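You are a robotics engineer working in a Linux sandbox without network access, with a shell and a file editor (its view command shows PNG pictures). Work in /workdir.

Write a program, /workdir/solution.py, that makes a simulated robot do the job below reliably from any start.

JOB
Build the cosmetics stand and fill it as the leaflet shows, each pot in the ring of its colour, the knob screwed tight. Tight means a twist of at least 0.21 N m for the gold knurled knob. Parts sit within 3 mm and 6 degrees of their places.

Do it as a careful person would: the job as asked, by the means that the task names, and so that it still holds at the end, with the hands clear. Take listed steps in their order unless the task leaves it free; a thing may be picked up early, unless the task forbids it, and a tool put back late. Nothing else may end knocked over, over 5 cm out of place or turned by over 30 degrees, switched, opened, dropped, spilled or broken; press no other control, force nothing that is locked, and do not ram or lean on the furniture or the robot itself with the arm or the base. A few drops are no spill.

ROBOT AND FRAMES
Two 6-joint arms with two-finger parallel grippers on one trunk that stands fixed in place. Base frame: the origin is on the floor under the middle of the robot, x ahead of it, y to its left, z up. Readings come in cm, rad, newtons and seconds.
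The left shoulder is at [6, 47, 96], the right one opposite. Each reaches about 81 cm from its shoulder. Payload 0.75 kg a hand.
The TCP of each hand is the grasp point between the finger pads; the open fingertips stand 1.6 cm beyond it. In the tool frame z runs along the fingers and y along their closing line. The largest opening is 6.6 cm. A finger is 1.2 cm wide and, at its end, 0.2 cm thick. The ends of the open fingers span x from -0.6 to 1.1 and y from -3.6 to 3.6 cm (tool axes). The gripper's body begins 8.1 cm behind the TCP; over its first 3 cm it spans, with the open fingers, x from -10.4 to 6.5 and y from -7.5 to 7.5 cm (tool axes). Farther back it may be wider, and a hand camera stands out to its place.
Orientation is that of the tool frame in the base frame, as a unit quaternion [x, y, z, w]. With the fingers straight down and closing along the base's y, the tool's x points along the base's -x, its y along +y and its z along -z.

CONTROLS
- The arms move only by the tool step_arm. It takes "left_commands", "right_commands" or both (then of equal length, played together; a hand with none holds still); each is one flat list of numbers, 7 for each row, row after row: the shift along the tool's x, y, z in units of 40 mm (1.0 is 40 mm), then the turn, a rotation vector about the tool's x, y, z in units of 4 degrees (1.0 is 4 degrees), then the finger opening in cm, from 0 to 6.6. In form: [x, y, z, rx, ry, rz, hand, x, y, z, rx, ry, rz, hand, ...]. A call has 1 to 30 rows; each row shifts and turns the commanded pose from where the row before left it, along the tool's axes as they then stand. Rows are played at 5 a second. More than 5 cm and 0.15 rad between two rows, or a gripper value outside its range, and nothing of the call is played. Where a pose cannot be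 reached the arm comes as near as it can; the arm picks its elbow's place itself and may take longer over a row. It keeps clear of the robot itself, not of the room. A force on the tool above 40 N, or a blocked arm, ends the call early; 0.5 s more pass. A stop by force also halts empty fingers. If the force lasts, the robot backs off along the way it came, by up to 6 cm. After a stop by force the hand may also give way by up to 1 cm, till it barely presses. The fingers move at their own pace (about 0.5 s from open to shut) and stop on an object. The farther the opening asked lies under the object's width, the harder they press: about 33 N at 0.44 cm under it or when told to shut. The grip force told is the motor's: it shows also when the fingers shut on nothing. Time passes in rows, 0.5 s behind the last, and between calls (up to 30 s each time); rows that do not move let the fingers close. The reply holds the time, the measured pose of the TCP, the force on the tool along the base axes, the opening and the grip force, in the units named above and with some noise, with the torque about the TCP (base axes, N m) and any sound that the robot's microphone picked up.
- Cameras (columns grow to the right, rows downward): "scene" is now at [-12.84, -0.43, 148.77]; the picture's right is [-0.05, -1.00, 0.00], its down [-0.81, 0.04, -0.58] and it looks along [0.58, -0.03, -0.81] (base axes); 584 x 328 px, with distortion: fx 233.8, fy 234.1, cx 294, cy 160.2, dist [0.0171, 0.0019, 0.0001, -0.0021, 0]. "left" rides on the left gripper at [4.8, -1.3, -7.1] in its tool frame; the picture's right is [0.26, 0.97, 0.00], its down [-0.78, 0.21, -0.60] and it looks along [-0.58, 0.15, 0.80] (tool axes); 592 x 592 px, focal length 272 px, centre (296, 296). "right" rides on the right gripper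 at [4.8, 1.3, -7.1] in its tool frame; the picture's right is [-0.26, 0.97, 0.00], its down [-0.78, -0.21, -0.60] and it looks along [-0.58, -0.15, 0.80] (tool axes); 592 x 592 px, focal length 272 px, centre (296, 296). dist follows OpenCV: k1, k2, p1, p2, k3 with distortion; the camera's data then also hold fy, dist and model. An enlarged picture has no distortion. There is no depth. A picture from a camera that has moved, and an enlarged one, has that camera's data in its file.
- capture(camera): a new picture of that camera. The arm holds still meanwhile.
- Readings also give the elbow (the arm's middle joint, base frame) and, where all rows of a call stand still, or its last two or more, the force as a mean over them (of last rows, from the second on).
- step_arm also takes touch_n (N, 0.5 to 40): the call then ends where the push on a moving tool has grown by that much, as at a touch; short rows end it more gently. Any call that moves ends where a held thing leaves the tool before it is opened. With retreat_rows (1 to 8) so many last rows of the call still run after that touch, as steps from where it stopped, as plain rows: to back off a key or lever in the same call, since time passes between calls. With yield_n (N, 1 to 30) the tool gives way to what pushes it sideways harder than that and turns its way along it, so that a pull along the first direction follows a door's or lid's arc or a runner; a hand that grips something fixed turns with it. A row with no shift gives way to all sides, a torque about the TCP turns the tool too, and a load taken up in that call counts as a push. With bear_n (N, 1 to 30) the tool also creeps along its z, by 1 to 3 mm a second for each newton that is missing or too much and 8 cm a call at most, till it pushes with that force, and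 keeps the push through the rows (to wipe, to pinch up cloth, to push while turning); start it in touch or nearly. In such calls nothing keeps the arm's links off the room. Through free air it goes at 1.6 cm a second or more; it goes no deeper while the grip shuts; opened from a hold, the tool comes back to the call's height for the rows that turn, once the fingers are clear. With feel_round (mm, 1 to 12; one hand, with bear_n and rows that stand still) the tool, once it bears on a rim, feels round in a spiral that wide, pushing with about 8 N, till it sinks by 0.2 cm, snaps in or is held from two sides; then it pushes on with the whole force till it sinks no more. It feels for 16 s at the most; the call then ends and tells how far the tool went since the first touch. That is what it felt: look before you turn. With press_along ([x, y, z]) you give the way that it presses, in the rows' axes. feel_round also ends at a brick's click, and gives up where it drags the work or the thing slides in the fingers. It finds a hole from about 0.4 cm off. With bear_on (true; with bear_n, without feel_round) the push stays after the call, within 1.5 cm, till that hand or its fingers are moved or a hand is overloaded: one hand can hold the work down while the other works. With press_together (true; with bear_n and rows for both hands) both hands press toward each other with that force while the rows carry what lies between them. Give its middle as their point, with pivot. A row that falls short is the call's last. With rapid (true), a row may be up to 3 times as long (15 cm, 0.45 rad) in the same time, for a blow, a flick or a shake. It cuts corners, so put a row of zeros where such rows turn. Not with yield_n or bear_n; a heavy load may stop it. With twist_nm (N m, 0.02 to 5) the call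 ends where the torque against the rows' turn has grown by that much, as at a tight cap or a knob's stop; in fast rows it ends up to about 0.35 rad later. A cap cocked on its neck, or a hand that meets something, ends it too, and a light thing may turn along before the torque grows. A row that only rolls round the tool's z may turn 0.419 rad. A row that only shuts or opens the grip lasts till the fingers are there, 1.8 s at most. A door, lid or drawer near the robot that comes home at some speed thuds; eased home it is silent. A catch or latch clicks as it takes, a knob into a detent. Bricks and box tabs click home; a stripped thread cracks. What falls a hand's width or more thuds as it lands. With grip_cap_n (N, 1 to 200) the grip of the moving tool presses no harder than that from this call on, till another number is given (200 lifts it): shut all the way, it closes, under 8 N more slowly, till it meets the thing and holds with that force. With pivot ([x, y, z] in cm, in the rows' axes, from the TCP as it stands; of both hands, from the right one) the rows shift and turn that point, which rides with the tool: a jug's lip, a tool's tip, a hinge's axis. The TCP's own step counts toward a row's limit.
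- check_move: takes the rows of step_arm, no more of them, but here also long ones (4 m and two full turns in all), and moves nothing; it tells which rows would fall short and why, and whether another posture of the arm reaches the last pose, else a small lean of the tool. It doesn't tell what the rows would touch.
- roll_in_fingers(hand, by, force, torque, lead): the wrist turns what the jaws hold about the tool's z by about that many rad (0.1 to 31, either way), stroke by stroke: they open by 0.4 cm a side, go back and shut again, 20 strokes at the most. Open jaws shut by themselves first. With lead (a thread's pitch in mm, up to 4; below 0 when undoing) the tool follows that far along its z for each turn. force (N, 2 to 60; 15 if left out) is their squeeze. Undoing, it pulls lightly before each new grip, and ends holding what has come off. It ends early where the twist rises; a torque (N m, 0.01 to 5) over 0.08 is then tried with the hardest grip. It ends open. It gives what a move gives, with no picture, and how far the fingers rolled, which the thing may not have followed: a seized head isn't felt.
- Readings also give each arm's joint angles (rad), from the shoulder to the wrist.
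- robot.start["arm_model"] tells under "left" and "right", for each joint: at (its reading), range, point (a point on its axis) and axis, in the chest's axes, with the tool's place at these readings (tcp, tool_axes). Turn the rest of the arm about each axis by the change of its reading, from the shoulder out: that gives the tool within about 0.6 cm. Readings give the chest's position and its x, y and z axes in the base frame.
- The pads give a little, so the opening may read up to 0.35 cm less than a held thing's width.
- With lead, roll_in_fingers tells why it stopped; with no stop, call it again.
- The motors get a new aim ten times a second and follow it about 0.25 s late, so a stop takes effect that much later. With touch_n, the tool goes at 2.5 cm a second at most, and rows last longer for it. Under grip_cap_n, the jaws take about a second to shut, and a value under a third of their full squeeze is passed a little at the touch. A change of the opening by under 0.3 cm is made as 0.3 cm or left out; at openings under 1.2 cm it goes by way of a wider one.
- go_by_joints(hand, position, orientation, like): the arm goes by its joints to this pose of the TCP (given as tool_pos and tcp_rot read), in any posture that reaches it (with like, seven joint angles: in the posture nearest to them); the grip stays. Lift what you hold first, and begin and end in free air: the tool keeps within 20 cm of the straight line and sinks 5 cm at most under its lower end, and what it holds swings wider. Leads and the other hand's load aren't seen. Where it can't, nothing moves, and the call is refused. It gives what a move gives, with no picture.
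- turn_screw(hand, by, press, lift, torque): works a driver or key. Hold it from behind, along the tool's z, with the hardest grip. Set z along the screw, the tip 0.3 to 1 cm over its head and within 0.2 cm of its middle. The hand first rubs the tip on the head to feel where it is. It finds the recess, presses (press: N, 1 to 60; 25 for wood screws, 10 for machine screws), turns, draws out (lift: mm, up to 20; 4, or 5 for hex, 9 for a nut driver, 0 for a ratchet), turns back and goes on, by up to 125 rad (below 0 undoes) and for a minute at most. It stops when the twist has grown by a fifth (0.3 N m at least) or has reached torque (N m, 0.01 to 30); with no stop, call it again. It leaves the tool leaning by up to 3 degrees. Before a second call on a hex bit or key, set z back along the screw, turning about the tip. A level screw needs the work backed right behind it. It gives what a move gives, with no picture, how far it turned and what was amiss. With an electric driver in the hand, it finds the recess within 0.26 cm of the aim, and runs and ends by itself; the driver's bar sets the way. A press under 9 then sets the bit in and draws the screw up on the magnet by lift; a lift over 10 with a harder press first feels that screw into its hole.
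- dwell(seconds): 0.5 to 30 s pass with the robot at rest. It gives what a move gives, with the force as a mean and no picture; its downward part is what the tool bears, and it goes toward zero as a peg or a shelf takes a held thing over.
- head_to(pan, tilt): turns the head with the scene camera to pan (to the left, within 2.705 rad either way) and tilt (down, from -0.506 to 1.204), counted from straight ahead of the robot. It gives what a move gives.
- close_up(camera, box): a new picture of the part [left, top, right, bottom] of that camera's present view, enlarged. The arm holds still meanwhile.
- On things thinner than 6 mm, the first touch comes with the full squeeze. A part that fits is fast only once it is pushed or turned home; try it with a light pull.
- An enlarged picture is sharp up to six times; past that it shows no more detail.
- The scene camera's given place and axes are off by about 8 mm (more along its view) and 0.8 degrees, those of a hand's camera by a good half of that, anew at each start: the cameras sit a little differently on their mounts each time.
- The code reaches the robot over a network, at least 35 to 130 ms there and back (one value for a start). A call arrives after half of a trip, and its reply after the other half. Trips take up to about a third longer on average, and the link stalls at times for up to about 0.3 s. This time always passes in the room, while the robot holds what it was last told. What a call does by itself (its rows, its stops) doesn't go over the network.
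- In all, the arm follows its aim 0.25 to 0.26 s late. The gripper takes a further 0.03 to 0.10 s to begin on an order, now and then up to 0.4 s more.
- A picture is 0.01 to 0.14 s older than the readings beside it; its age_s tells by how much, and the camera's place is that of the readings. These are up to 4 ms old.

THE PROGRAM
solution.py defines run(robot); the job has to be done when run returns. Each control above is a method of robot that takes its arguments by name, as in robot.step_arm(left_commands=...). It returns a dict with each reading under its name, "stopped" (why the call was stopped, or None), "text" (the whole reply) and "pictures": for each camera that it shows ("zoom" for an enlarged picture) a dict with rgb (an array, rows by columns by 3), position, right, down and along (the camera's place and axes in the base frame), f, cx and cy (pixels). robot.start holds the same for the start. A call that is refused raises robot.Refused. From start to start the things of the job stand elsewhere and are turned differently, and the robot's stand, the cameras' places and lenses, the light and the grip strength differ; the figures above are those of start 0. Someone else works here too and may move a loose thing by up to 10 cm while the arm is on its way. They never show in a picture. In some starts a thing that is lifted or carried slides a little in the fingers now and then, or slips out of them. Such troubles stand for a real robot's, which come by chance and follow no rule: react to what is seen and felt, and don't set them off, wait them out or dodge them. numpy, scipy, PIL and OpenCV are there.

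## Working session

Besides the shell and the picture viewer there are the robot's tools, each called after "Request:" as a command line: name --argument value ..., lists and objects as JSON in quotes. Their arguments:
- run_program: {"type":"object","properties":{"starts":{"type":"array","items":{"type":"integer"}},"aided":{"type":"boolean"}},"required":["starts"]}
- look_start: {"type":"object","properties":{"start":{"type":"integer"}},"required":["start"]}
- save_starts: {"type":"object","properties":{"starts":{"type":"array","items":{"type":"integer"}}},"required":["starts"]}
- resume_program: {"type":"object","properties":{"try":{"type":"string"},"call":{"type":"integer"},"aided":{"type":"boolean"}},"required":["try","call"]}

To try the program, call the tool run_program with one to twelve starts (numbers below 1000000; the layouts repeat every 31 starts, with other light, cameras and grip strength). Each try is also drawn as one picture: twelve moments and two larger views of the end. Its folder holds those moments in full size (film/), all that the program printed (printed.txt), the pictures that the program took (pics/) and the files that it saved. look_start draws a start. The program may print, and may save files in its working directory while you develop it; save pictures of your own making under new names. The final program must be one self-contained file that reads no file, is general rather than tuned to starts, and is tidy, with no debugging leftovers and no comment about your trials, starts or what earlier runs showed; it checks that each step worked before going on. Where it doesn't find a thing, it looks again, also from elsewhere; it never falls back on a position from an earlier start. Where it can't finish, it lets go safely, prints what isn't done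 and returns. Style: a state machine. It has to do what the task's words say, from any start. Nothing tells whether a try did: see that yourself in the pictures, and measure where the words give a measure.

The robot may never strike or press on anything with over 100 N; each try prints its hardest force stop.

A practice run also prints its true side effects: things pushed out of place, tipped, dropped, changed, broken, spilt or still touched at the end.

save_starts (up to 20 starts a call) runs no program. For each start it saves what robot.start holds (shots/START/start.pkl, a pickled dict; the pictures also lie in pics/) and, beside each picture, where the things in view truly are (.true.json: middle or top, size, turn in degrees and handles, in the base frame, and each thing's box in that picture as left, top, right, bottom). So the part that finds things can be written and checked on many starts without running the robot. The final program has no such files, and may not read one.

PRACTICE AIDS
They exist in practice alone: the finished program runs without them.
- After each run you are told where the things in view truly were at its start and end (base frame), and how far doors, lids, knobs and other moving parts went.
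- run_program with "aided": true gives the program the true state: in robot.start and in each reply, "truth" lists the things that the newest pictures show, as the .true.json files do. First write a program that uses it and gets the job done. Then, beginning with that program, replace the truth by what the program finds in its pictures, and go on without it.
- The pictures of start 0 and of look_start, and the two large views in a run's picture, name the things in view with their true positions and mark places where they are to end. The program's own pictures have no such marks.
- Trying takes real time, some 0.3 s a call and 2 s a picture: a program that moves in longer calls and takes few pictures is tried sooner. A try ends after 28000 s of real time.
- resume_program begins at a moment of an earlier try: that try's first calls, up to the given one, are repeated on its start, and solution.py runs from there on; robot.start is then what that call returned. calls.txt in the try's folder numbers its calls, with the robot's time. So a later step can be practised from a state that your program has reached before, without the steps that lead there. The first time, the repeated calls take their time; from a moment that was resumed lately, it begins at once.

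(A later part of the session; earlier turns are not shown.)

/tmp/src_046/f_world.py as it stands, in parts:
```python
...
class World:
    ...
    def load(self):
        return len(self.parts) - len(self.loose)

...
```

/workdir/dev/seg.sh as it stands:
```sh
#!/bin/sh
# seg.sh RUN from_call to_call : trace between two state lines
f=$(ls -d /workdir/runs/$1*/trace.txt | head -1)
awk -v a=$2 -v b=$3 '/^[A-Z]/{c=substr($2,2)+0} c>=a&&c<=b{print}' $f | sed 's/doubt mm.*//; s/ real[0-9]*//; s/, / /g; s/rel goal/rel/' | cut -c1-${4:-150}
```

```bash
cd /workdir; cat src/f_world.py; cat dev/hooks.py; cat dev/q17.py; cat dev/sim.py
```

```text
# ------------------------------------------------------------------ what stands where

MAT_COLOUR = np.array([0.367, 0.51, 0.467], np.float32)
COLOURS = {  # hue (degrees), saturation and brightness, in light that gives the mat its colour
    "white": ((-60, 300), (0.0, 0.13), 0.72),
    "pink": ((-30, 12), (0.09, 0.42), 0.35),
    "pale": ((-60, 50), (0.0, 0.42), 0.25),
    "red": ((-25, 16), (0.42, 1.0), 0.12),
    "gold": ((26, 100), (0.42, 1.0), 0.12),
    "yellow": ((36, 66), (0.40, 1.0), 0.2),
    "green": ((122, 160), (0.40, 1.0), 0.12),
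    "blue": ((192, 236), (0.36, 1.0), 0.12),
    "purple": ((240, 295), (0.24, 1.0), 0.12),
}


def level_grid(xs, ys, z):
    return np.stack(np.broadcast_arrays(xs[:, None], ys[None], z), -1).astype(float)


@dataclass(eq=False)
class Thing:
    kind: Kind
    pose: np.ndarray = None     # None while it is not known
    seat: np.ndarray = None     # its pose in the foot's frame, once it is on the stand
    failures: Counter = field(default_factory=Counter)    # how often each grip has not worked


class World:
    """The room, the stand and the loose parts, as far as they have been seen."""

    MAT_SHAPE, RACKS_SHAPE, RAILS_SHAPE = mat_shape(), racks_shape(), rails_shape()
    ROOM, PLATFORM = room_shapes(), platform_shape()
    LAYER = block((-26, -62, -9), (49, 62, 7.5))      # the room in which loose parts may stand

    def __init__(self):
        self.mat, self.platform = None, np.eye(4)
        self.foot = Thing(FOOT)
        self.steps = [[Thing(kind) for kind in step] for step in LEAFLET]
        self.parts = sum(self.steps, [])
        self.rings = {}
        self.mirages = []     # kinds and poses that the scene camera has shown, and a closer look has not

    def with_foot_at(self, place):
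        world = copy(self)
        world.foot = Thing(FOOT, place)
        return world

    def due(self):
        """The parts that the leaflet's first unfinished step still needs."""
        return next(filter(None, ([t for t in step if t.seat is None] for step in self.steps)), [])

    def seated(self, kind):
        return [t.seat for t in self.parts if t.kind is kind and t.seat is not None]

    def seats(self, kind):
        """The free seats for a part of this kind, in the foot's frame."""
        if kind in POTS:
            seats = [shift(*diagonal(self.rings[kind.colour], RING_CIRCLE), kind.level)]
        elif kind is LIPSTICK:
            seats = [shift(*apply(self.seated(TRAY)[0], (*diagonal(k, SOCKET_CIRCLE), 0))[:2], kind.level) for k in range(4)]
        elif kind is DIVIDER:
            seats = []
            for turn in FOOT.turns:
                groove, lugs = apply(self.seated(COLUMN)[0] @ turn, (1.65, 0, 7)), apply(turn, (8.7, 0, 0))
                way = unit((lugs - groove) * (1, 1, 0))
                seats.append(pose(rot_z(bearing(way)), lugs - way * (8.7 - DIVIDER_MIDDLE) + UP * kind.level))
        else:
            seats = [shift(z=kind.level)]
        return [s for s in seats if all(norm((s - taken)[:3, 3]) > 1 for taken in self.seated(kind))]

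    @property
    def loose(self):
        return [t for t in self.parts if t.seat is None]

    @property
    def strays(self):
        """The loose parts that have come to rest on the stand."""
        return [t for t in self.loose if t.pose is not None and norm((t.pose - self.foot.pose)[:2, 3]) < FOOT.radius - 1]

    @property
    def load(self):
        return len(self.parts) - len(self.loose)

    @property
    def is_light(self):
        """Whether the stand is still light enough for a shoulder to lift, if it is not too far out."""
        return self.load <= 3

    def stand(self):
        """The foot and all that sits on it, in the foot's frame."""
        return [(FOOT.shape, np.eye(4))] + [(t.kind.shape, t.seat) for t in self.parts if t.seat is not None]

    def bodies(self, thing):
        """The shapes that move with a thing, in its frame."""
        return self.stand() if thing is self.foot else [(thing.kind.shape, np.eye(4))]

    def paints(self, thing):
        """Colours, and the points of a thing that have them, in its frame."""
        rings = [(colour, ring_points(k)) for colour, k in self.rings.items() if thing is self.foot]
        return rings + [(colour, apply(m, points)) for shape, m in self.bodies(thing) for colour, points in shape.paints]

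    def things(self, without=()):
        """Shapes and poses of the stand and the loose parts."""
        found = [(t.kind.shape, t.pose) for t in self.loose if t.pose is not None and t not in without]
        if self.foot.pose is not None and self.foot not in without:
            found += [(shape, self.foot.pose @ seat) for shape, seat in self.stand()]
        return found

    def fixtures(self):
        """The racks and the rails; these lie squarely under the washer while it is on them."""
        rails = self.mat @ shift(*RAILS)
        for thing in self.loose:
            if thing.kind is WASHER and thing.pose is not None and apart(rails, thing.pose)[0] < 0.8:
                rails = pose(rails[:3, :3], thing.pose[:3, 3])
        return [(self.RACKS_SHAPE, self.mat), (self.RAILS_SHAPE, rails)]

    def screens(self, without=()):
        """What may hide a thing in a picture."""
        return self.things(without) + self.fixtures() + [(self.PLATFORM, self.platform)]

    def solids(self, without=()):
        return self.screens(without) + [(shape, self.mat) for shape in (self.MAT_SHAPE, *self.ROOM)]

    def clutter(self, *without):
        """Points all over the loose parts, the racks and the rails."""
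        corners = [apply(place, list(product(*box.T))) for shape, place in self.fixtures() for box in shape.boxes]
        return np.concatenate(corners + [apply(t.pose, t.kind.outline) for t in self.loose
                                         if t.pose is not None and t not in without])

    @staticmethod
    def clearance(balls, solids):
        """The least gap between some balls and some solids, counted up to 3 cm."""
        least, middle = 3.0, balls[:, :3].mean(0)
        size = (np.linalg.norm(balls[:, :3] - middle, axis=1) + balls[:, 3]).max()
        for shape, place in solids:
            back = inverse(place)
            if box_distance(apply(back, middle)[None], shape.bounds[None])[0, 0] < size + least:
                least = min(least, (shape.distance(apply(back, balls[:, :3]), balls[:, 3] + least) - balls[:, 3]).min())
        return least

    def off_mat(self, point):
        """How far a point lies outside the mat (below 0 inside), and the way out."""
        local = apply(inverse(self.mat), point)[:2]
        over = np.abs(local) - MAT_HALF
        way = over.clip(0) if over.max() > 0 else (over == over.max()) * 1.0
        return norm(over.clip(0)) + min(over.max(), 0), self.mat[:3, :2] @ unit(way * np.sign(local))

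    def rests(self, kind, view, pixel, lying):
        """Poses in which a part could rest with its coloured patch at this pixel."""
        patch = UP * kind.patch[0]

        def seen_at(rot, base):
            return pose(rot, view.ground(pixel, base + (rot @ patch)[2]) - rot @ patch)

        if lying:
            off = self.off_mat(view.ground(pixel, MAT + kind.radius))[0]
            return [seen_at(rot_z(a) @ rot_y(np.pi / 2), z + kind.radius)
                    for z, fits in ((MAT, off < 2), (TABLE, off > -1)) if fits for a in np.arange(12) * np.pi / 6]
        off, way = self.off_mat(seen_at(np.eye(3), MAT)[:3, 3])
        levels = [(np.eye(3), z) for z, fits in ((MAT, off < 2), (TABLE, off > kind.radius - 3)) if fits]
        if kind.radius > 1.4 and -2 < off < kind.radius + 1:
            lean = np.arcsin(min((MAT - TABLE) / (kind.radius + max(off, 0)), 0.34))
            levels.append((rot_of(np.cross(UP, way) * lean), TABLE + kind.radius * np.sin(lean)))
        yaws = yaw_of(self.mat) + np.arange(0, 360 / (kind.folds or 360), 30) * DEG
        return [seen_at(rot @ rot_z(a), z) for rot, z in levels for a in yaws]

    def holders(self, kind):
        """The poses in which racks and rails hold parts of this kind."""
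        return [self.mat @ shift(*at) for at in {DIVIDER: RACKS, WASHER: [RAILS]}.get(kind, [])]

    def unsteady(self, kind, place):
        """How far a standing part is from a pose in which mat or table would bear it."""
        if lean_of(place) > 5 * DEG:
            return 0.0
        off = self.off_mat(place[:3, 3])[0]
        return max(0.0, off if place[2, 3] > (MAT + TABLE) / 2 else kind.radius - off)

    def crowded(self, kind, place):
        """Whether a part at this place would stand in a thing that is known."""
        core = apply(place, [UP * kind.height * share for share in (0.15, 0.5, 0.85)])
        for other in self.loose:
            if other.pose is not None:
                gap = norm(apply(other.pose, UP * other.kind.height / 2) - core[1])
                if gap < max(0.7 * (kind.half_width + other.kind.half_width), 1.5):
                    return True
        return any(shape.distance(apply(inverse(m), core), 2).min() < max(min(kind.half_width, 2) - 0.7, -0.1)
                   for shape, m in self.things())


def find_mat(view):
    """The mat's pose as this view shows it, or None."""
    xs, ys = np.arange(10, 90, 0.5), np.arange(-70, 70, 0.5)
    red, green, _ = np.moveaxis(view.sample(view.tone, level_grid(xs, ys, MAT)), 2, 0)
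    greenness = cv2.blur((green - red) / (green + red + 40), (MAT_HALF[::-1] * 4).astype(int).tolist())
    row, column = np.unravel_index(greenness.argmax(), greenness.shape)
    fit = Fitter([view], [(World.MAT_SHAPE, np.eye(4))]).find(shift(xs[row], ys[column], MAT), spread(1.5, 0.8, 0.8, 2))
    return fit.pose if fit.match > 0.35 else None


class Finder:
    """Looks for parts in one view: by their colour first, then by their edges."""

    CELL = 0.25
    SURE, CERTAIN = 0.66, 0.76

    def __init__(self, world, view, screens=(), mirages=()):
        self.world, self.view, self.screens, self.mirages = world, view, list(screens), mirages
        smooth = cv2.GaussianBlur(view.rgb, (0, 0), 1.0).astype(np.float32)
        on_mat = view.sample(smooth, apply(world.mat, level_grid(np.arange(-14, 15), np.arange(-38, 39), 0)))
        on_mat = on_mat[on_mat.min(2) > 0]
        mat = np.median(on_mat, 0) if len(on_mat) else MAT_COLOUR * 200
        gain = MAT_COLOUR / mat
        self.hsv = cv2.cvtColor(np.minimum(smooth * gain, 255 * gain.min()), cv2.COLOR_RGB2HSV)
        self.hsv[..., 0] = (self.hsv[..., 0] + 60) % 360 - 60
        self.masks = {}

    def mask(self, colour):
        if colour not in self.masks:
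            hue, saturation, brightness = COLOURS[colour]
            inside = cv2.inRange(self.hsv, (hue[0], saturation[0], brightness), (hue[1], saturation[1], 99))
            self.masks[colour] = cv2.dilate(inside, None).astype(np.float32) / 255
        return self.masks[colour]

    def blobs(self, kind):
        """Pixels at which the part's colour shows in about the right size, the likeliest first."""
        height, radius = kind.patch
        grid = level_grid(np.arange(-26, 24, self.CELL), np.arange(-60, 60, self.CELL), height)
        points = apply(self.world.mat, grid)
        top = self.view.sample(self.mask(kind.colour), points)
        taken = np.zeros(self.hsv.shape[:2], np.uint8)
        for shape, place in self.world.things():
            pixels, depth = self.view.project(apply(place, shape.marks[shape.marks[:, 2] < 8, :3]))
            if depth.min() > 1:
                cv2.fillConvexPoly(taken, cv2.convexHull(pixels.astype(np.int32)), 1)
        size = 0.55 * radius / self.CELL
        score = cv2.GaussianBlur(top, (0, 0), size) - cv2.GaussianBlur(top, (0, 0), 2 * size)
        on_leaflet = (grid[..., 0] + height > 19) & (np.abs(grid[..., 1] + 6) < 30)
        score[on_leaflet | (self.view.sample(taken, points) > 0)] *= 0.25
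        for _ in range(24):
            row, column = np.unravel_index(score.argmax(), score.shape)
            if score[row, column] < 0.02:
                return
            cv2.circle(score, (int(column), int(row)), int((radius + 0.8) / self.CELL), 0, -1)
            yield self.view.project(points[row, column])[0]

    def coloured(self, thing, place, reach=0.0):
        """The share of the part's painted faces that show their colours, at the best pose within reach; and that pose."""
        moves = np.arange(-reach, reach + 0.01, self.CELL)
        moves = level_grid(moves, moves, 0).reshape(-1, 3)
        colours, points = zip(*self.world.paints(thing))
        colours, points = np.repeat(colours, [len(p) for p in points]), apply(place, np.concatenate(points))
        facing = ~hidden(points, self.view.eye, [(shape, place @ m) for shape, m in self.world.bodies(thing)], Shape.SKIN)
        shown = facing & ~hidden(points, self.view.eye, self.world.screens([thing]) + self.screens, 0)
        score = np.zeros(len(moves))
        for colour in set(colours[shown]):
            score += self.view.sample(self.mask(colour), points[shown & (colours == colour)] + moves[:, None]).sum(1)
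        score = score / max(shown.sum(), 0.6 * facing.sum(), 1) - 0.01 * np.linalg.norm(moves, axis=1)
        return score.max(), shift(*moves[score.argmax()]) @ place

    def fitter(self, thing):
        return Fitter([self.view], self.world.bodies(thing), self.world.screens([thing]) + self.screens, thing.kind.middle)

    def ring_colours(self):
        """For each colour, the number of the foot's ring that has it."""
        rings = apply(self.world.foot.pose, [ring_points(k) for k in range(4)])
        shares = {pot.colour: self.view.sample(self.mask(pot.colour), rings).mean(1) for pot in POTS}
        order = max(permutations(range(4)), key=lambda ks: sum(share[k] for share, k in zip(shares.values(), ks)))
        return dict(zip(shares, order))

    def guesses(self, thing, lying):
        """Poses worth a closer look, the likeliest first."""
        kind, found = thing.kind, []
        for rank, pixel in enumerate(self.blobs(kind)):
            for place in self.world.rests(kind, self.view, pixel, lying):
                if not self.world.crowded(kind, place):
                    share, place = self.coloured(thing, place, 1.5)
                    if share > 0.4:
                        found.append((0.03 * rank - share, place))
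            if len(found) > 30:
                break
        held = [place for place in self.world.holders(kind) if not self.world.crowded(kind, place)]
        return held + [place for _, place in sorted(found, key=lambda f: f[0])[:18]]

    def confirm(self, thing, least):
        """The pose of a part that was known, or None if the view shows that it has gone."""
        fit = self.fitter(thing).find(thing.pose, spread(0.3, 0.05, 0.5, 2), 1)
        if fit.count < 15:
            return thing.pose
        if fit.match * min(1.0, 0.3 + self.coloured(thing, fit.pose)[0]) < 0.9 * least:
            return None
        return thing.pose if apart(thing.pose, fit.pose)[0] < 0.7 else fit.pose
< truncated lines 295-298 >
...r = self.world.foot, self.world.foot.pose, self.fitter(self.world.foot)
        fit = fitter.find(known, spread(0.6, 0.2, 0.3, 5))
        if fit.match < self.SURE:
            pan = Fitter([self.view], [(pan_shape(), np.eye(4))], fitter.others)
            spot = best_of(pan.find(shift(x, y) @ known, spread(1.2, 0.2, 0.3, 0), 1)
                           for x, y in product(range(-12, 13, 3), repeat=2))
            fit = best_of([fit] + [fitter.find(place @ turn, spread(0.6, 0.2, 0.3, 6), 1)
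                                   for place in (known, spot.pose) for turn in TURNS[:6]])
        if fit.match < least:
            return None
        places = FOOT.turned_like(fit.pose, known) @ FOOT.turns
        place = places[np.argmax([self.coloured(foot, place)[0] for place in places] + np.array([0.03, 0, 0, 0]))]
        distance, angle = apart(known, place)
        return known if distance < 0.9 and angle < 5 * DEG else upright(place, MAT)

    def is_mirage(self, kind, place):
        return any(other is kind and norm((place - seen)[:3, 3]) < 1.2 and place[:3, 2] @ seen[:3, 2] > 0.9
                   for other, seen in self.mirages)

    def find(self, thing, least):
        """The pose of a part that is missing, if some place matches it by at least this much."""
        kind, fitter, best, found = thing.kind, self.fitter(thing), least, None
        for lying in (False, True)[:1 + kind.can_lie]:
            if best > self.SURE:
                break
            for guess in self.guesses(thing, lying):
                slack = 3.0 if lean_of(guess) > 0.05 else 0.4
                fit = fitter.find(guess, spread(0.4 + 0.1 * kind.radius, 0.08 * slack, slack,
                                                12 if kind.folds or lying else 0), 2)
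                score = fit.match * min(1.0, 0.1 + self.coloured(thing, fit.pose)[0])
                score -= 0.2 * min(self.world.unsteady(kind, fit.pose), 1.0) + 0.05 * lying
                self.log.append((kind.name, lying, round(score, 2), round(fit.match, 2), fit.pose))
                if score > best and not self.world.crowded(kind, fit.pose) and not self.is_mirage(kind, fit.pose):
                    best, found = score, fit.pose
                if best > self.CERTAIN:
                    break
        return found

    log = []


# ---- dev hooks: tracing, snapshots, resume
import pickle, os, time, sys
_T0=time.time()
class Proxy:
    def __init__(s,robot,n=0): s.r=robot; s.n=n; s.start=robot.start; s.Refused=robot.Refused; s.last=dict(robot.start); s.last.setdefault('time',-1)
    def __getattr__(s,k):
        def f(**a):
            s.n+=1; r=getattr(s.r,k)(**a); s.last=r if 'time' in r else s.last; return r
        return f
_KINDS=[FOOT]+[k for st in LEAFLET for k in st]
def _key(o):
    for i,k in enumerate(_KINDS):
        if o is k: return ('kind',i)
        if o is k.shape: return ('shape',i)
        if type(o) is Grip and o in PUSHES: return ('push',PUSHES.index(o))
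        if type(o) is Grip:
            for j,g in enumerate(k.grips):
                if o is g: return ('grip',i,j)
class _P(pickle.Pickler):
    def persistent_id(s,o):
        if type(o) is Proxy: return ('robot',)
        if type(o) in (Kind,Shape,Grip): return _key(o)
        if isinstance(o,type) and o.__module__==Job.__module__: return ('cls',o.__name__)
class _U(pickle.Unpickler):
    def persistent_load(s,p):
        if p[0]=='robot': return s.robot
        if p[0]=='cls': return globals()[p[1]]
        if p[0]=='push': return PUSHES[p[1]]
        k=_KINDS[p[1]]
        return k if p[0]=='kind' else k.shape if p[0]=='shape' else k.grips[min(p[2],len(k.grips)-1)]
_log=open('trace.txt','w') if os.getcwd().startswith('/workdir/runs') else None
def T(*a):
    if _log: print(*a,file=_log,flush=True)
def _r(x,n=2): return np.round(np.asarray(x,float),n).tolist()
def _desc(m):
    t=round(180-lean_of(m.pick.grip.tool)/DEG)
    if m.thing.kind is FOOT: return 'HAUL %s%d to (%.0f,%.0f) %+.0f'%(m.pick.arm.side[0],t,*m.put.place[:2,3],wrap(yaw_of(m.put.place)-yaw_of(m.pick.place))/DEG)
    return '%s%s %s%d cost %.1f from %s lean %d'%('' if m.onto_stand else 'ASIDE ',m.thing.kind.name,m.pick.arm.side[0],t,m.cost,_r(m.pick.place[:3,3],1),lean_of(m.pick.place)/DEG)
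_n=[0]
def _wrap_fit(name):
    orig=getattr(Job,name)
    def f(self,arm,views,*a,**k):
        th=a[0] if name=='sight' else self.world.foot; before=a[1] if name=='sight' else th.pose
        bodies=[(th.kind.shape,np.eye(4))] if name=='sight' else self.world.stand()
        others=(self.world.screens([th]) if name=='sight' else [(t.kind.shape,t.pose) for t in self.world.loose if t.pose is not None])+[arm.screen()]
        fit=None
        try:
            fit=orig(self,arm,views,*a,**k); return fit
        finally:
            _n[0]+=1; P=fit.pose if fit else before; st=step_between(before,P,apply(before,th.kind.middle))
            T('   fit%03d'%_n[0],th.kind.name,'m%.2f n%d'%(fit.match,fit.count) if fit else 'FAILED','moved',_r(st[:3]),_r(st[3:]/DEG,1),'doubt mm',_r(fit.doubt[:3]*10) if fit else '')
            os.makedirs('fits',exist_ok=True)
            with open('fits/%03d.pk'%_n[0],'wb') as o:
                _P(o).dump(dict(views=[(cv2.imencode('.png',v.rgb)[1],v.f,v.centre,v.pose,arm.pose) for v in views],name=th.kind.name,bodies=bodies,others=others[:-1] and [(s,p) for s,p in others if _key(s)],width=arm.width,side=arm.side,before=before,pose=P,match=fit and fit.match))
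    setattr(Job,name,f)
_wrap_fit('sight'); _wrap_fit('sight_stand')
_settle=Arm.settle
def settle(self,frame,target,play,*a,**k):
    n=self.robot.n; r=_settle(self,frame,target,play,*a,**k); m=inverse(target)@self.pose@frame
    T('   settle',r,'rounds',self.robot.n-n,'miss',_r(m[:3,3]),_r(vector_of(m[:3,:3])/DEG,1)); return r
Arm.settle=settle
_job=[None]
_glide=Arm.glide
def glide(self,*m,**k):
    a=self.pose; _glide(self,*m,**k); j=_job[0]; ex=''
    if j.hold is not None and j.move.onto_stand:
        d=inverse(j.goal())@j.held; ex='rel goal %s %s'%(_r(d[:3,3]),_r(vector_of(d[:3,:3])/DEG,1))
    T('   glide c%d'%self.robot.n,_r(sum(m)),'got',_r((self.pose-a)[:3,3]),'F',_r(self.robot.last[self.side+'_wrist_force'],0),'w',self.width,ex)
Arm.glide=glide
_swing=Arm.swing
def swing(self,q):
    a=self.pose; m=apart(self.aim,self.read_pose); t=self.robot.last['time']
    try: _swing(self,q)
    finally: T('   swing c%d'%self.robot.n,'off %.1f cm %.1f deg'%(m[0],m[1]/DEG),'got',_r((self.pose-a)[:3,3]),'dt %.1f'%(self.robot.last['time']-t))
Arm.swing=swing
_steer=Arm.steer
def steer(self,t,**k):
    a=self.joints
    try: _steer(self,t,**k)
    finally: T('   steer c%d'%self.robot.n,'miss',_r((self.pose-t)[:3,3]),_r(vector_of((inverse(t)@self.pose)[:3,:3])/DEG,1),'dq',_r(self.joints-a,3),'F',_r(self.robot.last[self.side+'_wrist_force'],0))
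Arm.steer=steer
_feel=Arm.feel
def feel(self,*a):
    try: _feel(self,*a)
    finally:
        j=_job[0]; d=inverse(j.goal())@j.held; t=self.robot.last['text']
        T('   feel c%d t%.0f'%(self.robot.n,self.robot.last['time']),'rel goal %s %s'%(_r(d[:3,3]),_r(vector_of(d[:3,:3])/DEG,1)),'F',_r(self.robot.last[self.side+'_wrist_force'],0),t.split('time:')[0].replace(chr(10),' ')[:400],'|',t.split(chr(10))[-1][:300])
Arm.feel=feel
_roll=Arm.roll
def roll(self,a,*p,**k):
    r=_roll(self,a,*p,**k); j=_job[0]
    T('   roll c%d t%.0f'%(self.robot.n,self.robot.last['time']),_r(a),k,r,'q',_r(self.joints[5]),'twist',_r(self.twist),'F',_r(self.robot.last[self.side+'_wrist_force'],0),'h',_r(j.height()) if j.hold is not None else '',self.robot.last['stopped'] or '', *[v for k,v in self.robot.last.items() if 'sound' in k or 'hear' in k]); return r
Arm.roll=roll
_grip=Arm.grip
def grip(self,o,**k):
    a=self.pose; _grip(self,o,**k); T('   grip',o,'->',self.width,self.robot.last[self.side+'_grip_force'],'tool moved',_r((self.pose-a)[:3,3]))
Arm.grip=grip
def _wrap_state(st):
    name=st.name.lower(); orig=getattr(Job,name)
    def f(self):
        if self._depth: return orig(self)
        os.makedirs('snap',exist_ok=True)
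        with open('snap/%04d_%s.pk'%(self.robot.n,st.name),'wb') as o:
            hw=self.head and self.head.whole
            if hw: hw._gaps=None; hw.tone=hw.slope=hw.facing=None
            _P(o).dump(dict(vars(self)))
        T('%s c%d t%.0f real%.0f'%(st.name,self.robot.n,self.robot.last['time'],time.time()-_T0),_desc(self.move) if name in('pick','haul','push') else '')
        if OPT.get('stop') and OPT['stop'](self,st): return None
        self._depth=1
        try: return orig(self)
        except Trouble as e:
            T('  TROUBLE',e); raise
        finally: self._depth=0
    setattr(Job,name,f)
Job._depth=0
for _s in State: _wrap_state(_s)
OPT={}
if os.path.exists('/workdir/dev/opt.py'): exec(open('/workdir/dev/opt.py').read())
def run(robot):
    px=Proxy(robot)
    if robot.start.get('time',9)>0.5:
        f=OPT['resume']; px.n=int(os.path.basename(f)[:4]); u=_U(open(f,'rb')); u.robot=px; d=u.load()
        job=Job.__new__(Job); vars(job).update(dict(calibrated=True,failed=None,setbacks=0,guide=0,attempts=0)); vars(job).update(d); vars(job.world).setdefault('platform',np.eye(4)); job._depth=0; _job[0]=job
        for t in job.world.parts+[job.world.foot]: vars(t).setdefault('failures',Counter())
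        for a in job.arms: vars(a).setdefault('waist_way',1)
        T('resumed',f,'time',px.last['time'])
        for a in job.arms: a.take_readings(robot.start) if a.side+'_tool_pos' in robot.start else None
        if OPT.get('patch'): OPT['patch'](job)
        job.run(State[OPT.get('state') or os.path.basename(f)[5:-3]])
    else:
        job=_job[0]=Job(px); job.run()
    T('END c%d t%.0f real%.0f'%(px.n,px.last['time'],time.time()-_T0))
import vf,sim,sys,os
from core import *
os.environ['V']='1'
for ap in ((7.0,4.5),(7.0,)):
    Planner.APPROACHES=ap
    j=vf.loadsnap('/workdir/runs/044_start26/snap/0879_CHOOSE.pk'); sim.arms_of=lambda s:[setattr(a,'__class__',sim.FakeArm) or setattr(a,'joints',a.park) or a for a in j['arms']]
    sim.sim(26,j['world'])
"""offline planner test on the true layouts"""
from surv0 import *
import os
def world_of(s,rng):
    flip=s//100*np.pi/2; s%=100
    T=truth(s); W=World()
    def named(n): 
        out=[]
        for t in T:
            if (t['name'].endswith(n) or n=='tray' and n in t['name']) and all(norm(np.subtract(t['centre'],o['centre']))>.5 for o in out): out.append(t)
        return out
    dv=sorted(named('divider'),key=lambda t:-t['centre'][1]); a=(dv[0]['yaw']*DEG+np.pi/2)%np.pi-np.pi/2
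    a=bearing(np.subtract(dv[0]['centre'],dv[-1]['centre']))-np.pi/2
    W.mat=pose(rot_z(a),np.r_[dv[0]['centre'][:2],75]-rot_z(a)@RACKS[0])
    f=named('foot')[0]; W.foot.pose=pose(rot_z(f['yaw']*DEG),(*f['centre'][:2],75))
    W.rings=dict(zip([p.colour for p in POTS],rng.permutation(4)))
    for kind in dict.fromkeys(t.kind for t in W.parts):
        ths=[t for t in W.parts if t.kind is kind]; tr=named(kind.name)
        for k,th in enumerate(ths):
            if kind is DIVIDER: th.pose=W.holders(kind)[k]; continue
            if k<len(tr):
                t=tr[k]; c=np.array(t['centre'])
                if t['tilt']>60: rot=rot_z(t['yaw']*DEG+flip)@rot_y(t['tilt']*DEG)
                elif t['tilt']>2: rot=rot_of(np.cross(UP,W.off_mat(c)[1])*t['tilt']*DEG)@rot_z(t['yaw']*DEG)
                else: rot=rot_z(t['yaw']*DEG)
                th.pose=pose(rot,c-rot[:,2]*kind.height/2)
            elif kind is WASHER: th.pose=W.holders(kind)[0]
            else:
                at={DISH:(-11,35,0),KNOB:(-13,10,0),TRAY:(12,33,0),COLUMN:(-12,-11,0),SPACER:(2,-12,0)}.get(kind,(0,-35,0))
                th.pose=W.mat@shift(*at)
                while W.crowded(kind,th.pose) and False: th.pose=shift(y=1)@th.pose
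    return W
class FakeArm(Arm):
    joints=None
def arms_of(s):
    rd=load(f'/workdir/shots/{s%100}/start.pkl'); R=type('R',(),dict(start=rd)); A=[FakeArm(R,side,rd['chest position']) for side in('left','right')]
    for a in A: a.joints=a.park
    return A
def describe(m):
    g=m.pick.grip; t=round(180-lean_of(g.tool)/DEG)
    if m.thing.kind is FOOT:
        return '%s%s%d(%.0f,%.0f %+.0f)'%('PUSH' if g in PUSHES else 'HAUL',m.pick.arm.side[0],t,*m.put.place[:2,3],wrap(yaw_of(m.put.place)-yaw_of(m.pick.place))/DEG)
    return '%s%s:%s%d/%.1f'%('' if m.onto_stand else 'ASIDE-',m.thing.kind.name[:3],m.pick.arm.side[0],t,m.cost)
def go(W,A,arm,tool,opening):
    r=Planner(W,A).route(arm,arm.joints,arm.posture(tool),opening)
    if not r: raise Trouble('no way')
def sim(s,W=None):
    rng=np.random.default_rng(s); seed=s//1000; W=W or world_of(s%1000,rng); A=arms_of(s%1000); out=[]; t0=time.time(); tr=0
    if seed:
        for a in A: a.base=nudged(a.base,rng.normal(size=6)*[.6,.6,.3,.003,.003,.003],a.base[:3,3])
        d=shift(*rng.normal(size=2)*1.0); W.mat=d@W.mat
        for t in W.parts+[W.foot]: t.pose=d@t.pose
    meddle=set(rng.integers(0,20,2)) if seed else ()
    while W.due() and len(out)<45:
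        ready=[t for t in W.due() if t.pose is not None]
        if not ready: out.append('UNKNOWN '+W.due()[0].kind.name); break
        if len(out) in meddle:
            th=ready[rng.integers(len(ready))]
            for _ in range(30 if th.kind not in (DIVIDER,WASHER) else 0):
                p=shift(*rot_z(rng.uniform(0,7))[:2,0]*rng.uniform(3,10))@th.pose; old=th.pose; th.pose=None
                ok=norm((p-W.foot.pose)[:2,3])>FOOT.radius+th.kind.radius+1 and np.linalg.norm((W.clutter()-p[:3,3])[:,:2],axis=1).min()>th.kind.radius+1 and W.off_mat(p[:3,3])[0]<-th.kind.radius and W.off_mat(old[:3,3])[0]<0 and lean_of(p)<.1
                th.pose=p if ok else old
                if ok: break
        t=time.time(); m=Planner(W,A).next_move(ready); t=time.time()-t
        if not m:
            import vf; vf._P(open('/tmp/stuck_%d.pk'%s,'wb')).dump(dict(world=W,bases=[a.base for a in A]))
        if not m: out.append('STUCK '+str([(t.kind.name,t.pose[:3,3].round(0).tolist(),round(lean_of(t.pose)/DEG)) for t in ready])); break
        out.append(describe(m)+('[%.0fs]'%t if t>4 else '')); arm=m.pick.arm; th=m.thing; t=time.time()
        try:
            if th is W.foot: W.foot.pose=shift(*rng.normal(size=2)*.4*(seed>0))@m.put.place@inverse(m.pick.place)@W.foot.pose@spin(rng.normal()*.06*(seed>0))
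            else:
                th.pose=shift(z=-th.kind.drop*m.onto_stand)@m.put.place
                if m.onto_stand: th.seat=min(W.seats(th.kind),key=lambda x:apart(W.foot.pose@x,m.put.place)[0])
            arm.joints=arm.posture(shift(*m.put.back)@m.put.tool); go(W,A,arm,arm.tool(arm.park),m.put.opening)
        except Trouble as e:
            out.append('TROUBLE '+str(e)); break
        tr+=time.time()-t
    print(s,'%.0fs'%(time.time()-t0),len(out),' '.join(out if os.environ.get('V') else [o for o in out if o[:5] in('STUCK','TROUB','UNKNO')]),flush=True)
    return W
if __name__=='__main__':
    for s in sys.argv[1:]: sim(int(s))
```

```bash
cd /workdir; cat dev/sg.sh dev/tr.sh; sh dev/sg.sh runs/047_start45 555 640 2>&1 | cut -c1-220 | head -120
```

```text
#!/bin/sh
# sg.sh RUN from to : compact trace
/workdir/dev/seg.sh $1 $2 $3 400 | grep -v "^CHOOSE\|^SURVEY" | sed -E 's/^ +//; s/ moved//; s/glide //; s/-0\.0([] ])/0\1/g; s/([[ ])0\.0([] ])/\10\2/g; s/([[ -])0\./\1./g; s/\.0([] ])/\1/g; s/ w [0-9.]+//; s/ n[0-9]+//; s/rounds //; s/ miss//' | cut -c1-${4:-120}
#!/bin/sh
# tr.sh RUN [pattern]: short trace
f=$(ls -d /workdir/runs/$1*/trace.txt | head -1); grep -E "${2:-^PICK|^HAUL|^PUSH|TROUBLE|^END|^REPLAN|^SEARCH}" $f | cut -c1-170
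ls: cannot access '/workdir/runs/runs/047_start45*/trace.txt': No such file or directory
```

```bash
cd /workdir; sh dev/sg.sh 047_start45 545 700 150 2>&1 | head -150
```

```text
swing c551 off 2.7 cm 3 deg got [-.03 -.01 .02] dt 1.4
PICK c558 t739 divider r40 cost 2.1 from [56.1 -20.2 75] lean 0
fit195 divider m0.78 [.08 -.05 -.06] [0 -.7 .3] 
settle False 4 [-.22 .06 -.05] [-.4 -.4 0]
c565 [1.53 -.08 -2.17] got [1.32 .01 -2.25] F [-8 -5 5] 
c566 [.6 -.09 -.38] got [.46 -.2 -.49] F [-8 -5 5] 
c567 [.33 .1 -.12] got [.35 .14 -.19] F [-8 -5 4] 
grip 0 -> .28 33.3 tool [.25 -.07 .09]
c569 [0  4.6] got [-.19 -.48 3.08] F [2 0 -9] rel [22.22 3.73 1.97] [-1.4 -.2 59.7]
c570 [0  1.52] got [.05 -.03 1.46] F [1 0 -7] rel [22.28 3.73 3.42] [-1.7 -.2 59.7]
CARRY c570 t759 
swing c571 off 2.5 cm 2.6 deg got [.01 -.04 .05] dt 1.0
LINE_UP c572 t766 
fit196 divider m0.80 [-.19 .28 .11] [-.1 .3 0] 
fit197 divider m0.67 [-.06 -.04 .21] [.1 -.1 -.2] 
fit198 foot m0.76 [-.06 -.03 .03] [-.1 -.1 -.2] 
fit199 column m0.88 [.04 -.04 0] [0 0 .1] 
settle False 6 [.03 -.04 -.21] [-.5 -.1 -.2]
fit200 divider m0.68 [-.08 .03 .03] [-.1 0 -.2] 
fit201 divider m0.65 [-.06 -.03 0] [0 0 -.3] 
fit202 foot m0.76 [.01 -.03 -.01] [-.2 -.1 -.1] 
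fit203 column m0.87 [.04 -.05 0] [0 0 .2] 
settle False 6 [.05 -.16 -.13] [-.8 0 -.1]
fit204 divider m0.69 [-.08 .03 0] [.1 0 -.2] 
fit205 divider m0.66 [-.06 -.03 .01] [0 0 -.3] 
fit206 foot m0.76 [.01 .04 .02] [0 0 -.1] 
fit207 column m0.86 [.04 -.05 0] [0  -.1] 
settle True 2 [.05 -.01 -.08] [.2 -.2 .3]
fit208 divider m0.70 [-.08 .01 -.03] [.4 .1 -.2] 
fit209 divider m0.67 [-.06 -.03 0] [0 -.1 -.2] 
fit210 foot m0.77 [-.01 -.02 -.01] [0 0 .1] 
fit211 column m0.86 [.04 -.05 0] [0 0 .3] 
settle True 3 [-.04 -.01 -.14] [0 .1 -.4]
fit212 divider m0.68 [-.08 .01 -.01] [0 0 -.2] 
fit213 divider m0.66 [-.06 -.03 0] [0 -.1 -.2] 
fit214 foot m0.76 [0 .01 -.01] [0 0 -.1] 
fit215 column m0.86 [.04 -.06 0] [0 0 .1] 
settle False 6 [0 .04 0] [.1 .1 -.2]
fit216 divider m0.69 [-.08 .04 0] [.1 0 -.1] 
fit217 divider m0.66 [-.05 -.03 -.04] [0 0 -.3] 
fit218 foot m0.76 [0 -.01 -.01] [0 0 ] 
fit219 column m0.86 [.04 -.06 0] [0  .2] 
TROUBLE the divider does not come to rest over its place
RECOVER c607 t809 
c610 [.16 -.03 2.7] got [-.25 -.2 .79] F [1 1 -8] rel [-.27 .59 8.39] [2.2 0 -.3]
swing c611 off 2.7 cm 2.8 deg got [.07 .01 .01] dt .9
REPLAN c618 t819 
CARRY c618 t819 
LINE_UP c619 t826 
fit220 divider m0.80 [-.17 .26 -.04] [0 .4 -.1] 
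fit221 divider m0.67 [-.06 -.04 .12] [0 -.1 -.2] 
fit222 foot m0.78 [-.03 .03 .01] [0 0 .1] 
fit223 column m0.87 [.04 -.06 0] [0  .5] 
settle False 6 [.13 -.04 .06] [-.3 -.4 -.3]
fit224 divider m0.72 [-.1 .06 .03] [-.2 0 -.1] 
fit225 divider m0.65 [-.06 -.04 .02] [0 0 -.2] 
fit226 foot m0.76 [.01 -.02 0] [0  -.1] 
fit227 column m0.86 [.04 -.05 0] [0  .2] 
settle False 6 [.01 -.12 -.22] [-.4 -.4 -.3]
fit228 divider m0.71 [-.1 .05 .02] [-.2 .1 0] 
fit229 divider m0.64 [-.06 -.03 -.01] [0 0 -.2] 
fit230 foot m0.76 [0 -.02 -.02] [0 0 0] 
fit231 column m0.85 [.04 -.05 0] [0 0 -.1] 
settle False 6 [-.2 -.02 -.07] [.2 .1 -.2]
fit232 divider m0.71 [-.1 .05 .03] [-.2 0 0] 
fit233 divider m0.66 [-.06 -.04 .03] [0 0 -.1] 
fit234 foot m0.76 [.01 .02 .03] [0 0 0] 
fit235 column m0.86 [.04 -.06 0] [0 0 0] 
settle False 6 [-.06 .07 .01] [.3 .1 -.2]
fit236 divider m0.71 [-.1 .05 .01] [-.2 0 0] 
fit237 divider m0.66 [-.06 -.04 .01] [0 0 -.1] 
fit238 foot m0.76 [.01 -.01 -.01] [0 0 ] 
fit239 column m0.86 [.04 -.06 0] [0 0 .2] 
settle False 6 [-.03 .16 -.06] [.4 .2 -.1]
fit240 divider m0.71 [-.1 .05 0] [-.1 0 0] 
fit241 divider m0.65 [-.06 -.03 -.05] [0 -.1 -.2] 
fit242 foot m0.76 [.02 0 -.02] [0 0 0] 
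fit243 column m0.87 [.04 -.06 0] [0  .4] 
TROUBLE the divider does not come to rest over its place
RECOVER c661 t878 
c664 [-.1 .12 2.81] got [-.39 -.2 1] F [1 0 -7] rel [-.18 .56 8.52] [1.6 0 -.6]
swing c665 off 2.6 cm 2.8 deg got [.05 0 ] dt .9
REPLAN c672 t889 
CARRY c672 t889 
SET_DOWN c673 t894 
fit244 divider m0.78 [.25 .02 -.12] [.3 .7 0] 
fit245 divider m0.65 [0 .07 -.03] [-.2 0 -.1] 
settle False 3 [.13 .25 .56] [.1 -.3 .4]
c679 [0  -1.66] got [.41 .2 -.05] F [-16 -10 30] 
RELEASE c679 t901 
grip 2 -> 1.99 .5 tool [-.82 -.35 -2.7]
c681 [.11 0 7.7] got [-.26 -.91 5.5] F [0 1 -8] 
fit246 divider m0.22 [-.73 -.89 -.33] [1.7 -2.2 13.2] 
TROUBLE the divider is not in its place
RECOVER c683 t904 
swing c686 off 2.3 cm 2.5 deg got [-.03 .03 -.01] dt .9
PICK c693 t911 ASIDE lipstick r35 cost 1.1 from [45.1 -25.2 75] lean 0
fit247 lipstick m0.72 [-.05 -.11 -.01] [-.3 .2 0] 
settle True 2 [.19 -.02 -.1] [-.5 .2 0]
c698 [-.85 -1.47 -2.1] got [-1.21 -1.73 -3.22] F [17 12 -6] 
grip 0 -> 1.9 10 tool [.05 -.13 .06]
c700 [0  4.6] got [-.15 -.14 4.37] F [0 0 -8] 
CARRY c700 t928 
swing c701 off 2 cm 2.5 deg got [.06 .07 -.02] dt 1.3
```

```bash
cd /workdir/runs/047_start45; ls | head; ls pics | sed -n 1,10p; sed -n 570,610p calls.txt | cut -c1-260
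```

```text
calls.txt
film
film.png
fits
pics
printed.txt
snap
solution.py
trace.txt
000_left.json
000_left.png
000_right.json
000_right.png
000_scene.json
000_scene.png
004_left.json
004_left.png
010_right.json
010_right.png
570 759.1 s step_arm
571 760.1 s go_by_joints
572 766.1 s step_arm
573 766.2 s capture
574 766.4 s close_up
575 769.0 s step_arm
576 770.6 s step_arm
577 772.2 s step_arm
578 773.8 s step_arm
579 775.4 s step_arm
580 777.0 s step_arm
581 777.1 s capture
582 777.2 s close_up
583 779.8 s step_arm
584 781.4 s step_arm
585 783.0 s step_arm
586 784.6 s step_arm
587 786.2 s step_arm
588 787.8 s step_arm
589 787.8 s capture
590 788.0 s close_up
591 790.4 s step_arm
592 792.0 s step_arm
593 792.1 s capture
594 792.2 s close_up
595 794.7 s step_arm
596 796.3 s step_arm
597 797.9 s step_arm
598 798.0 s capture
599 798.1 s close_up
600 800.8 s step_arm
601 802.4 s step_arm
602 804.0 s step_arm
603 805.5 s step_arm
604 807.1 s step_arm
605 808.8 s step_arm
606 808.8 s capture
607 808.9 s close_up
608 810.8 s dwell
609 811.9 s dwell
610 813.5 s step_arm
```

```bash
cd /workdir; cat dev/stat.py; for r in runs/047_start*; do echo $r $(grep -c "settle True" $r/trace.txt) $(grep -c "settle False" $r/trace.txt) swings $(grep -c "swing" $r/trace.txt); done
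```

```text
"""per move summary: stat.py RUNPREFIX [kind regex]"""
import sys,glob,re
pat=sys.argv[2] if len(sys.argv)>2 else '.'
for f in sorted(glob.glob('/workdir/runs/%s*/trace.txt'%sys.argv[1])):
    L=open(f).read().split('\n'); moves=[]; cur=None
    for l in L:
        if re.match('(PICK|HAUL|PUSH) ',l): cur=[l]; moves.append(cur)
        elif cur is not None: cur.append(l)
    out=[]
    for m in moves:
        h=m[0].split(); name=' '.join(h[4:7]).split(' cost')[0].split(' to')[0]
        if not re.search(pat,m[0]): continue
        n=lambda p:sum(bool(re.search(p,l)) for l in m)
        Fs=[max(abs(float(x)) for x in re.search(r'F \[(.*?)\]',l).group(1).split(',')[2:]) for l in m if 'glide' in l and 'rel goal' in l and float(re.search(r'glide c\d+ \[(.*?)\]',l).group(1).split(',')[2])<0]
        flags=''.join('%s%d'%(k,v) for k,v in (('L',n('^LINE_UP')),('I',n('^INSERT')),('f',n(' feel ')),('R',n('^REPLAN')),('T',n('TROUBLE'))) if v>{'L':1,'I':2 if re.search('div|col|tray',name) else 1}.get(k,0))
        F=max(Fs or [0])
        if flags or F>9 or len(sys.argv)>3: out.append('%s[%s] %s F%.0f'%(name.replace(' pot','').replace(' ',':'),h[1],flags,F))
    print(f.split('/')[-2],len(moves),'|',' | '.join(out))
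runs/047_start36 60 2 swings 32
runs/047_start37 48 12 swings 34
runs/047_start38 53 1 swings 21
runs/047_start39 54 12 swings 51
runs/047_start42 41 7 swings 31
runs/047_start43 57 2 swings 37
runs/047_start45 34 19 swings 30
runs/047_start47 45 16 swings 16
```

```bash
cd /workdir/runs/047_start45; ls pics | grep -E "^(57|58|59|60|62|63|64|65|66)[0-9]_" | grep json | while read f; do python3 -c "
import json,sys
d=json.load(open('pics/$f')); print('$f',[round(x,3) for x in d['position']],[round(x,4) for x in d['along']],d.get('age_s'))"; done
```

```text
577_zoom.json [-12.49, 0.01, 149.19] [0.6225, 0.0011, -0.7827] 0.031
578_zoom.json [-12.49, 0.01, 149.19] [0.6225, 0.0011, -0.7827] 0.021
579_zoom.json [-12.49, 0.01, 149.19] [0.6225, 0.0011, -0.7827] 0.045
580_zoom.json [-12.49, 0.01, 149.19] [0.6225, 0.0011, -0.7827] 0.038
581_zoom.json [-12.49, 0.01, 149.19] [0.6225, 0.001, -0.7827] 0.039
582_zoom.json [-12.49, 0.01, 149.19] [0.6225, 0.001, -0.7827] 0.029
584_right.json [33.5, -7.66, 107.34] [0.4189, 0.674, -0.6085] 0.029
600_right.json [31.07, -4.68, 107.73] [0.6785, 0.3681, -0.6358] 0.032
603_zoom.json [-12.49, 0.01, 149.19] [0.6225, 0.001, -0.7827] 0.023
604_zoom.json [-12.49, 0.01, 149.19] [0.6225, 0.001, -0.7827] 0.013
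605_zoom.json [-12.49, 0.01, 149.19] [0.6225, 0.001, -0.7827] 0.036
606_zoom.json [-12.49, 0.01, 149.19] [0.6225, 0.001, -0.7827] 0.017
607_zoom.json [-12.49, 0.01, 149.19] [0.6225, 0.001, -0.7827] 0.023
608_zoom.json [-12.49, 0.01, 149.19] [0.6225, 0.001, -0.7827] 0.014
623_right.json [44.74, -14.45, 93.28] [-0.2892, 0.9373, -0.1942] 0.046
624_zoom.json [44.75, -14.44, 93.29] [-0.2891, 0.9374, -0.1941] 0.043
632_right.json [44.85, -14.37, 91.06] [-0.2812, 0.9403, -0.1915] 0.04
633_zoom.json [44.84, -14.37, 91.06] [-0.2812, 0.9403, -0.1916] 0.027
640_right.json [44.76, -14.41, 91.19] [-0.2818, 0.94, -0.1927] 0.021
641_zoom.json [44.76, -14.41, 91.19] [-0.2817, 0.94, -0.1927] 0.018
644_right.json [44.86, -14.34, 91.3] [-0.2855, 0.9386, -0.194] 0.026
645_zoom.json [44.86, -14.34, 91.3] [-0.2855, 0.9386, -0.194] 0.033
649_right.json [44.75, -14.32, 91.16] [-0.2781, 0.9415, -0.1902] 0.017
650_zoom.json [44.75, -14.32, 91.16] [-0.2782, 0.9415, -0.1903] 0.034
657_right.json [44.79, -14.35, 91.3] [-0.2783, 0.9416, -0.1899] 0.041
658_zoom.json [44.79, -14.35, 91.3] [-0.2783, 0.9416, -0.1899] 0.028
665_zoom.json [-12.49, 0.01, 149.19] [0.6224, 0.001, -0.7827] 0.04
666_zoom.json [-12.49, 0.01, 149.19] [0.6224, 0.001, -0.7827] 0.031
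667_zoom.json [-12.49, 0.01, 149.19] [0.6224, 0.001, -0.7827] 0.031
668_zoom.json [-12.49, 0.01, 149.19] [0.6224, 0.001, -0.7827] 0.021
669_zoom.json [-12.49, 0.01, 149.19] [0.6224, 0.001, -0.7827] 0.044
```

```bash
cd /workdir; cat runs/047_start42/printed.txt; sh dev/tr.sh 047_start42 | tail -40; ls runs/047_start42/snap | tail -12; cat dev/core.py | head -20
```

```text
choose: there is no way to move the washer
choose: there is no way to move the washer
choose: there is no way to move the washer
choose: there is no way to move the washer
choose: there is no way to move the washer
choose: there is no way to move the washer
choose: there is no way to move the washer
choose: there is no way to move the washer
choose: there is no way to move the washer
choose: there is no way to move the washer
choose: there is no way to move the washer
choose: there is no way to move the washer
choose: there is no way to move the washer
not done: 1 x washer, 1 x knob
HAUL c438 t661 real1243 HAUL l45 to (42,2) +97
PICK c465 t711 real1335 divider r32 cost 2.5 from [57.2, -20.0, 75.0] lean 0
PICK c515 t780 real1494 ASIDE lipstick r35 cost 1.1 from [47.3, -20.9, 75.0] lean 0
HAUL c546 t831 real1570 HAUL l30 to (41,1) +30
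PICK c571 t869 real1641 divider r40 cost 2.6 from [57.2, -23.9, 75.0] lean 0
PICK c617 t932 real1781 tray l28 cost 4.5 from [56.7, 38.2, 75.0] lean 0
PICK c696 t1082 real2138 lipstick r35 cost 0.2 from [30.3, 14.6, 74.0] lean 0
SEARCH c732 t1133 real2231 
PICK c739 t1152 real2249 lipstick r35 cost 1.1 from [48.4, -36.8, 74.0] lean 0
PICK c742 t1156 real2256 lipstick r35 cost 1.1 from [36.0, -28.3, 75.0] lean 0
SEARCH c778 t1203 real2340 
PICK c785 t1223 real2359 lipstick r35 cost 1.6 from [52.4, -39.3, 74.0] lean 0
PICK c787 t1227 real2365 lipstick r35 cost 1.8 from [48.5, -37.2, 74.0] lean 0
PICK c790 t1235 real2374 lipstick r35 cost 1.6 from [47.0, -34.4, 75.0] lean 0
PICK c825 t1282 real2464 lipstick r45 cost 4.5 from [51.8, -37.0, 74.0] lean 0
PICK c865 t1344 real2560 spacer l35 cost 1.2 from [50.8, 24.3, 75.0] lean 0
PICK c908 t1401 real2657 dish l28 cost 4.4 from [40.0, 35.7, 75.0] lean 0
  TROUBLE there is no way to move the washer
  TROUBLE there is no way to move the washer
  TROUBLE there is no way to move the washer
  TROUBLE there is no way to move the washer
SEARCH c985 t1525 real2832 
  TROUBLE there is no way to move the washer
SEARCH c996 t1548 real2867 
  TROUBLE there is no way to move the washer
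SEARCH c1007 t1573 real2901 
  TROUBLE there is no way to move the washer
SEARCH c1018 t1596 real2935 
  TROUBLE there is no way to move the washer
SEARCH c1029 t1622 real2973 
  TROUBLE there is no way to move the washer
SEARCH c1040 t1648 real3011 
  TROUBLE there is no way to move the washer
SEARCH c1051 t1674 real3049 
  TROUBLE there is no way to move the washer
SEARCH c1062 t1698 real3083 
  TROUBLE there is no way to move the washer
SEARCH c1073 t1722 real3119 
  TROUBLE there is no way to move the washer
END c1084 t1748 real3156
1053_CHOOSE.pk
1053_RECOVER.pk
1055_SURVEY.pk
1062_SEARCH.pk
1064_CHOOSE.pk
1064_RECOVER.pk
1066_SURVEY.pk
1073_SEARCH.pk
1075_CHOOSE.pk
1075_RECOVER.pk
1077_SURVEY.pk
1084_FINISH.pk
import glob as _g
for _f in sorted(_g.glob('/workdir/src/*.py')):
    exec(compile(open(_f).read(),_f,'exec'),globals())
import pickle
def load(f): return pickle.load(open(f,'rb'))
def overlay(view,bodies,others=(),spacing=4,col=(255,0,255),im=None,scale=1):
    if im is None:
        im=(255*(view.rgb/255.)**0.8).astype(np.uint8)
        if scale!=1: im=cv2.resize(im,None,fx=scale,fy=scale,interpolation=cv2.INTER_CUBIC)
    p,t=visible_edges(view,bodies,others,spacing)
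    if len(p):
        for u in view.project(p)[0]:
            u=(u+0.5)*scale-0.5
            cv2.circle(im,(int(u[0]*16),int(u[1]*16)),12,col,-1,cv2.LINE_AA,4)
    return im
def sheet(ims,f,cols=3,w=None):
    if w: ims=[cv2.resize(i,(w,int(i.shape[0]*w/i.shape[1])),interpolation=cv2.INTER_AREA) for i in ims]
    H=max(i.shape[0] for i in ims); W=max(i.shape[1] for i in ims)
    M=np.zeros(((len(ims)+cols-1)//cols*H,min(cols,len(ims))*W,3),np.uint8)
    for k,i in enumerate(ims): M[k//cols*H:k//cols*H+i.shape[0],k%cols*W:k%cols*W+i.shape[1]]=i
```

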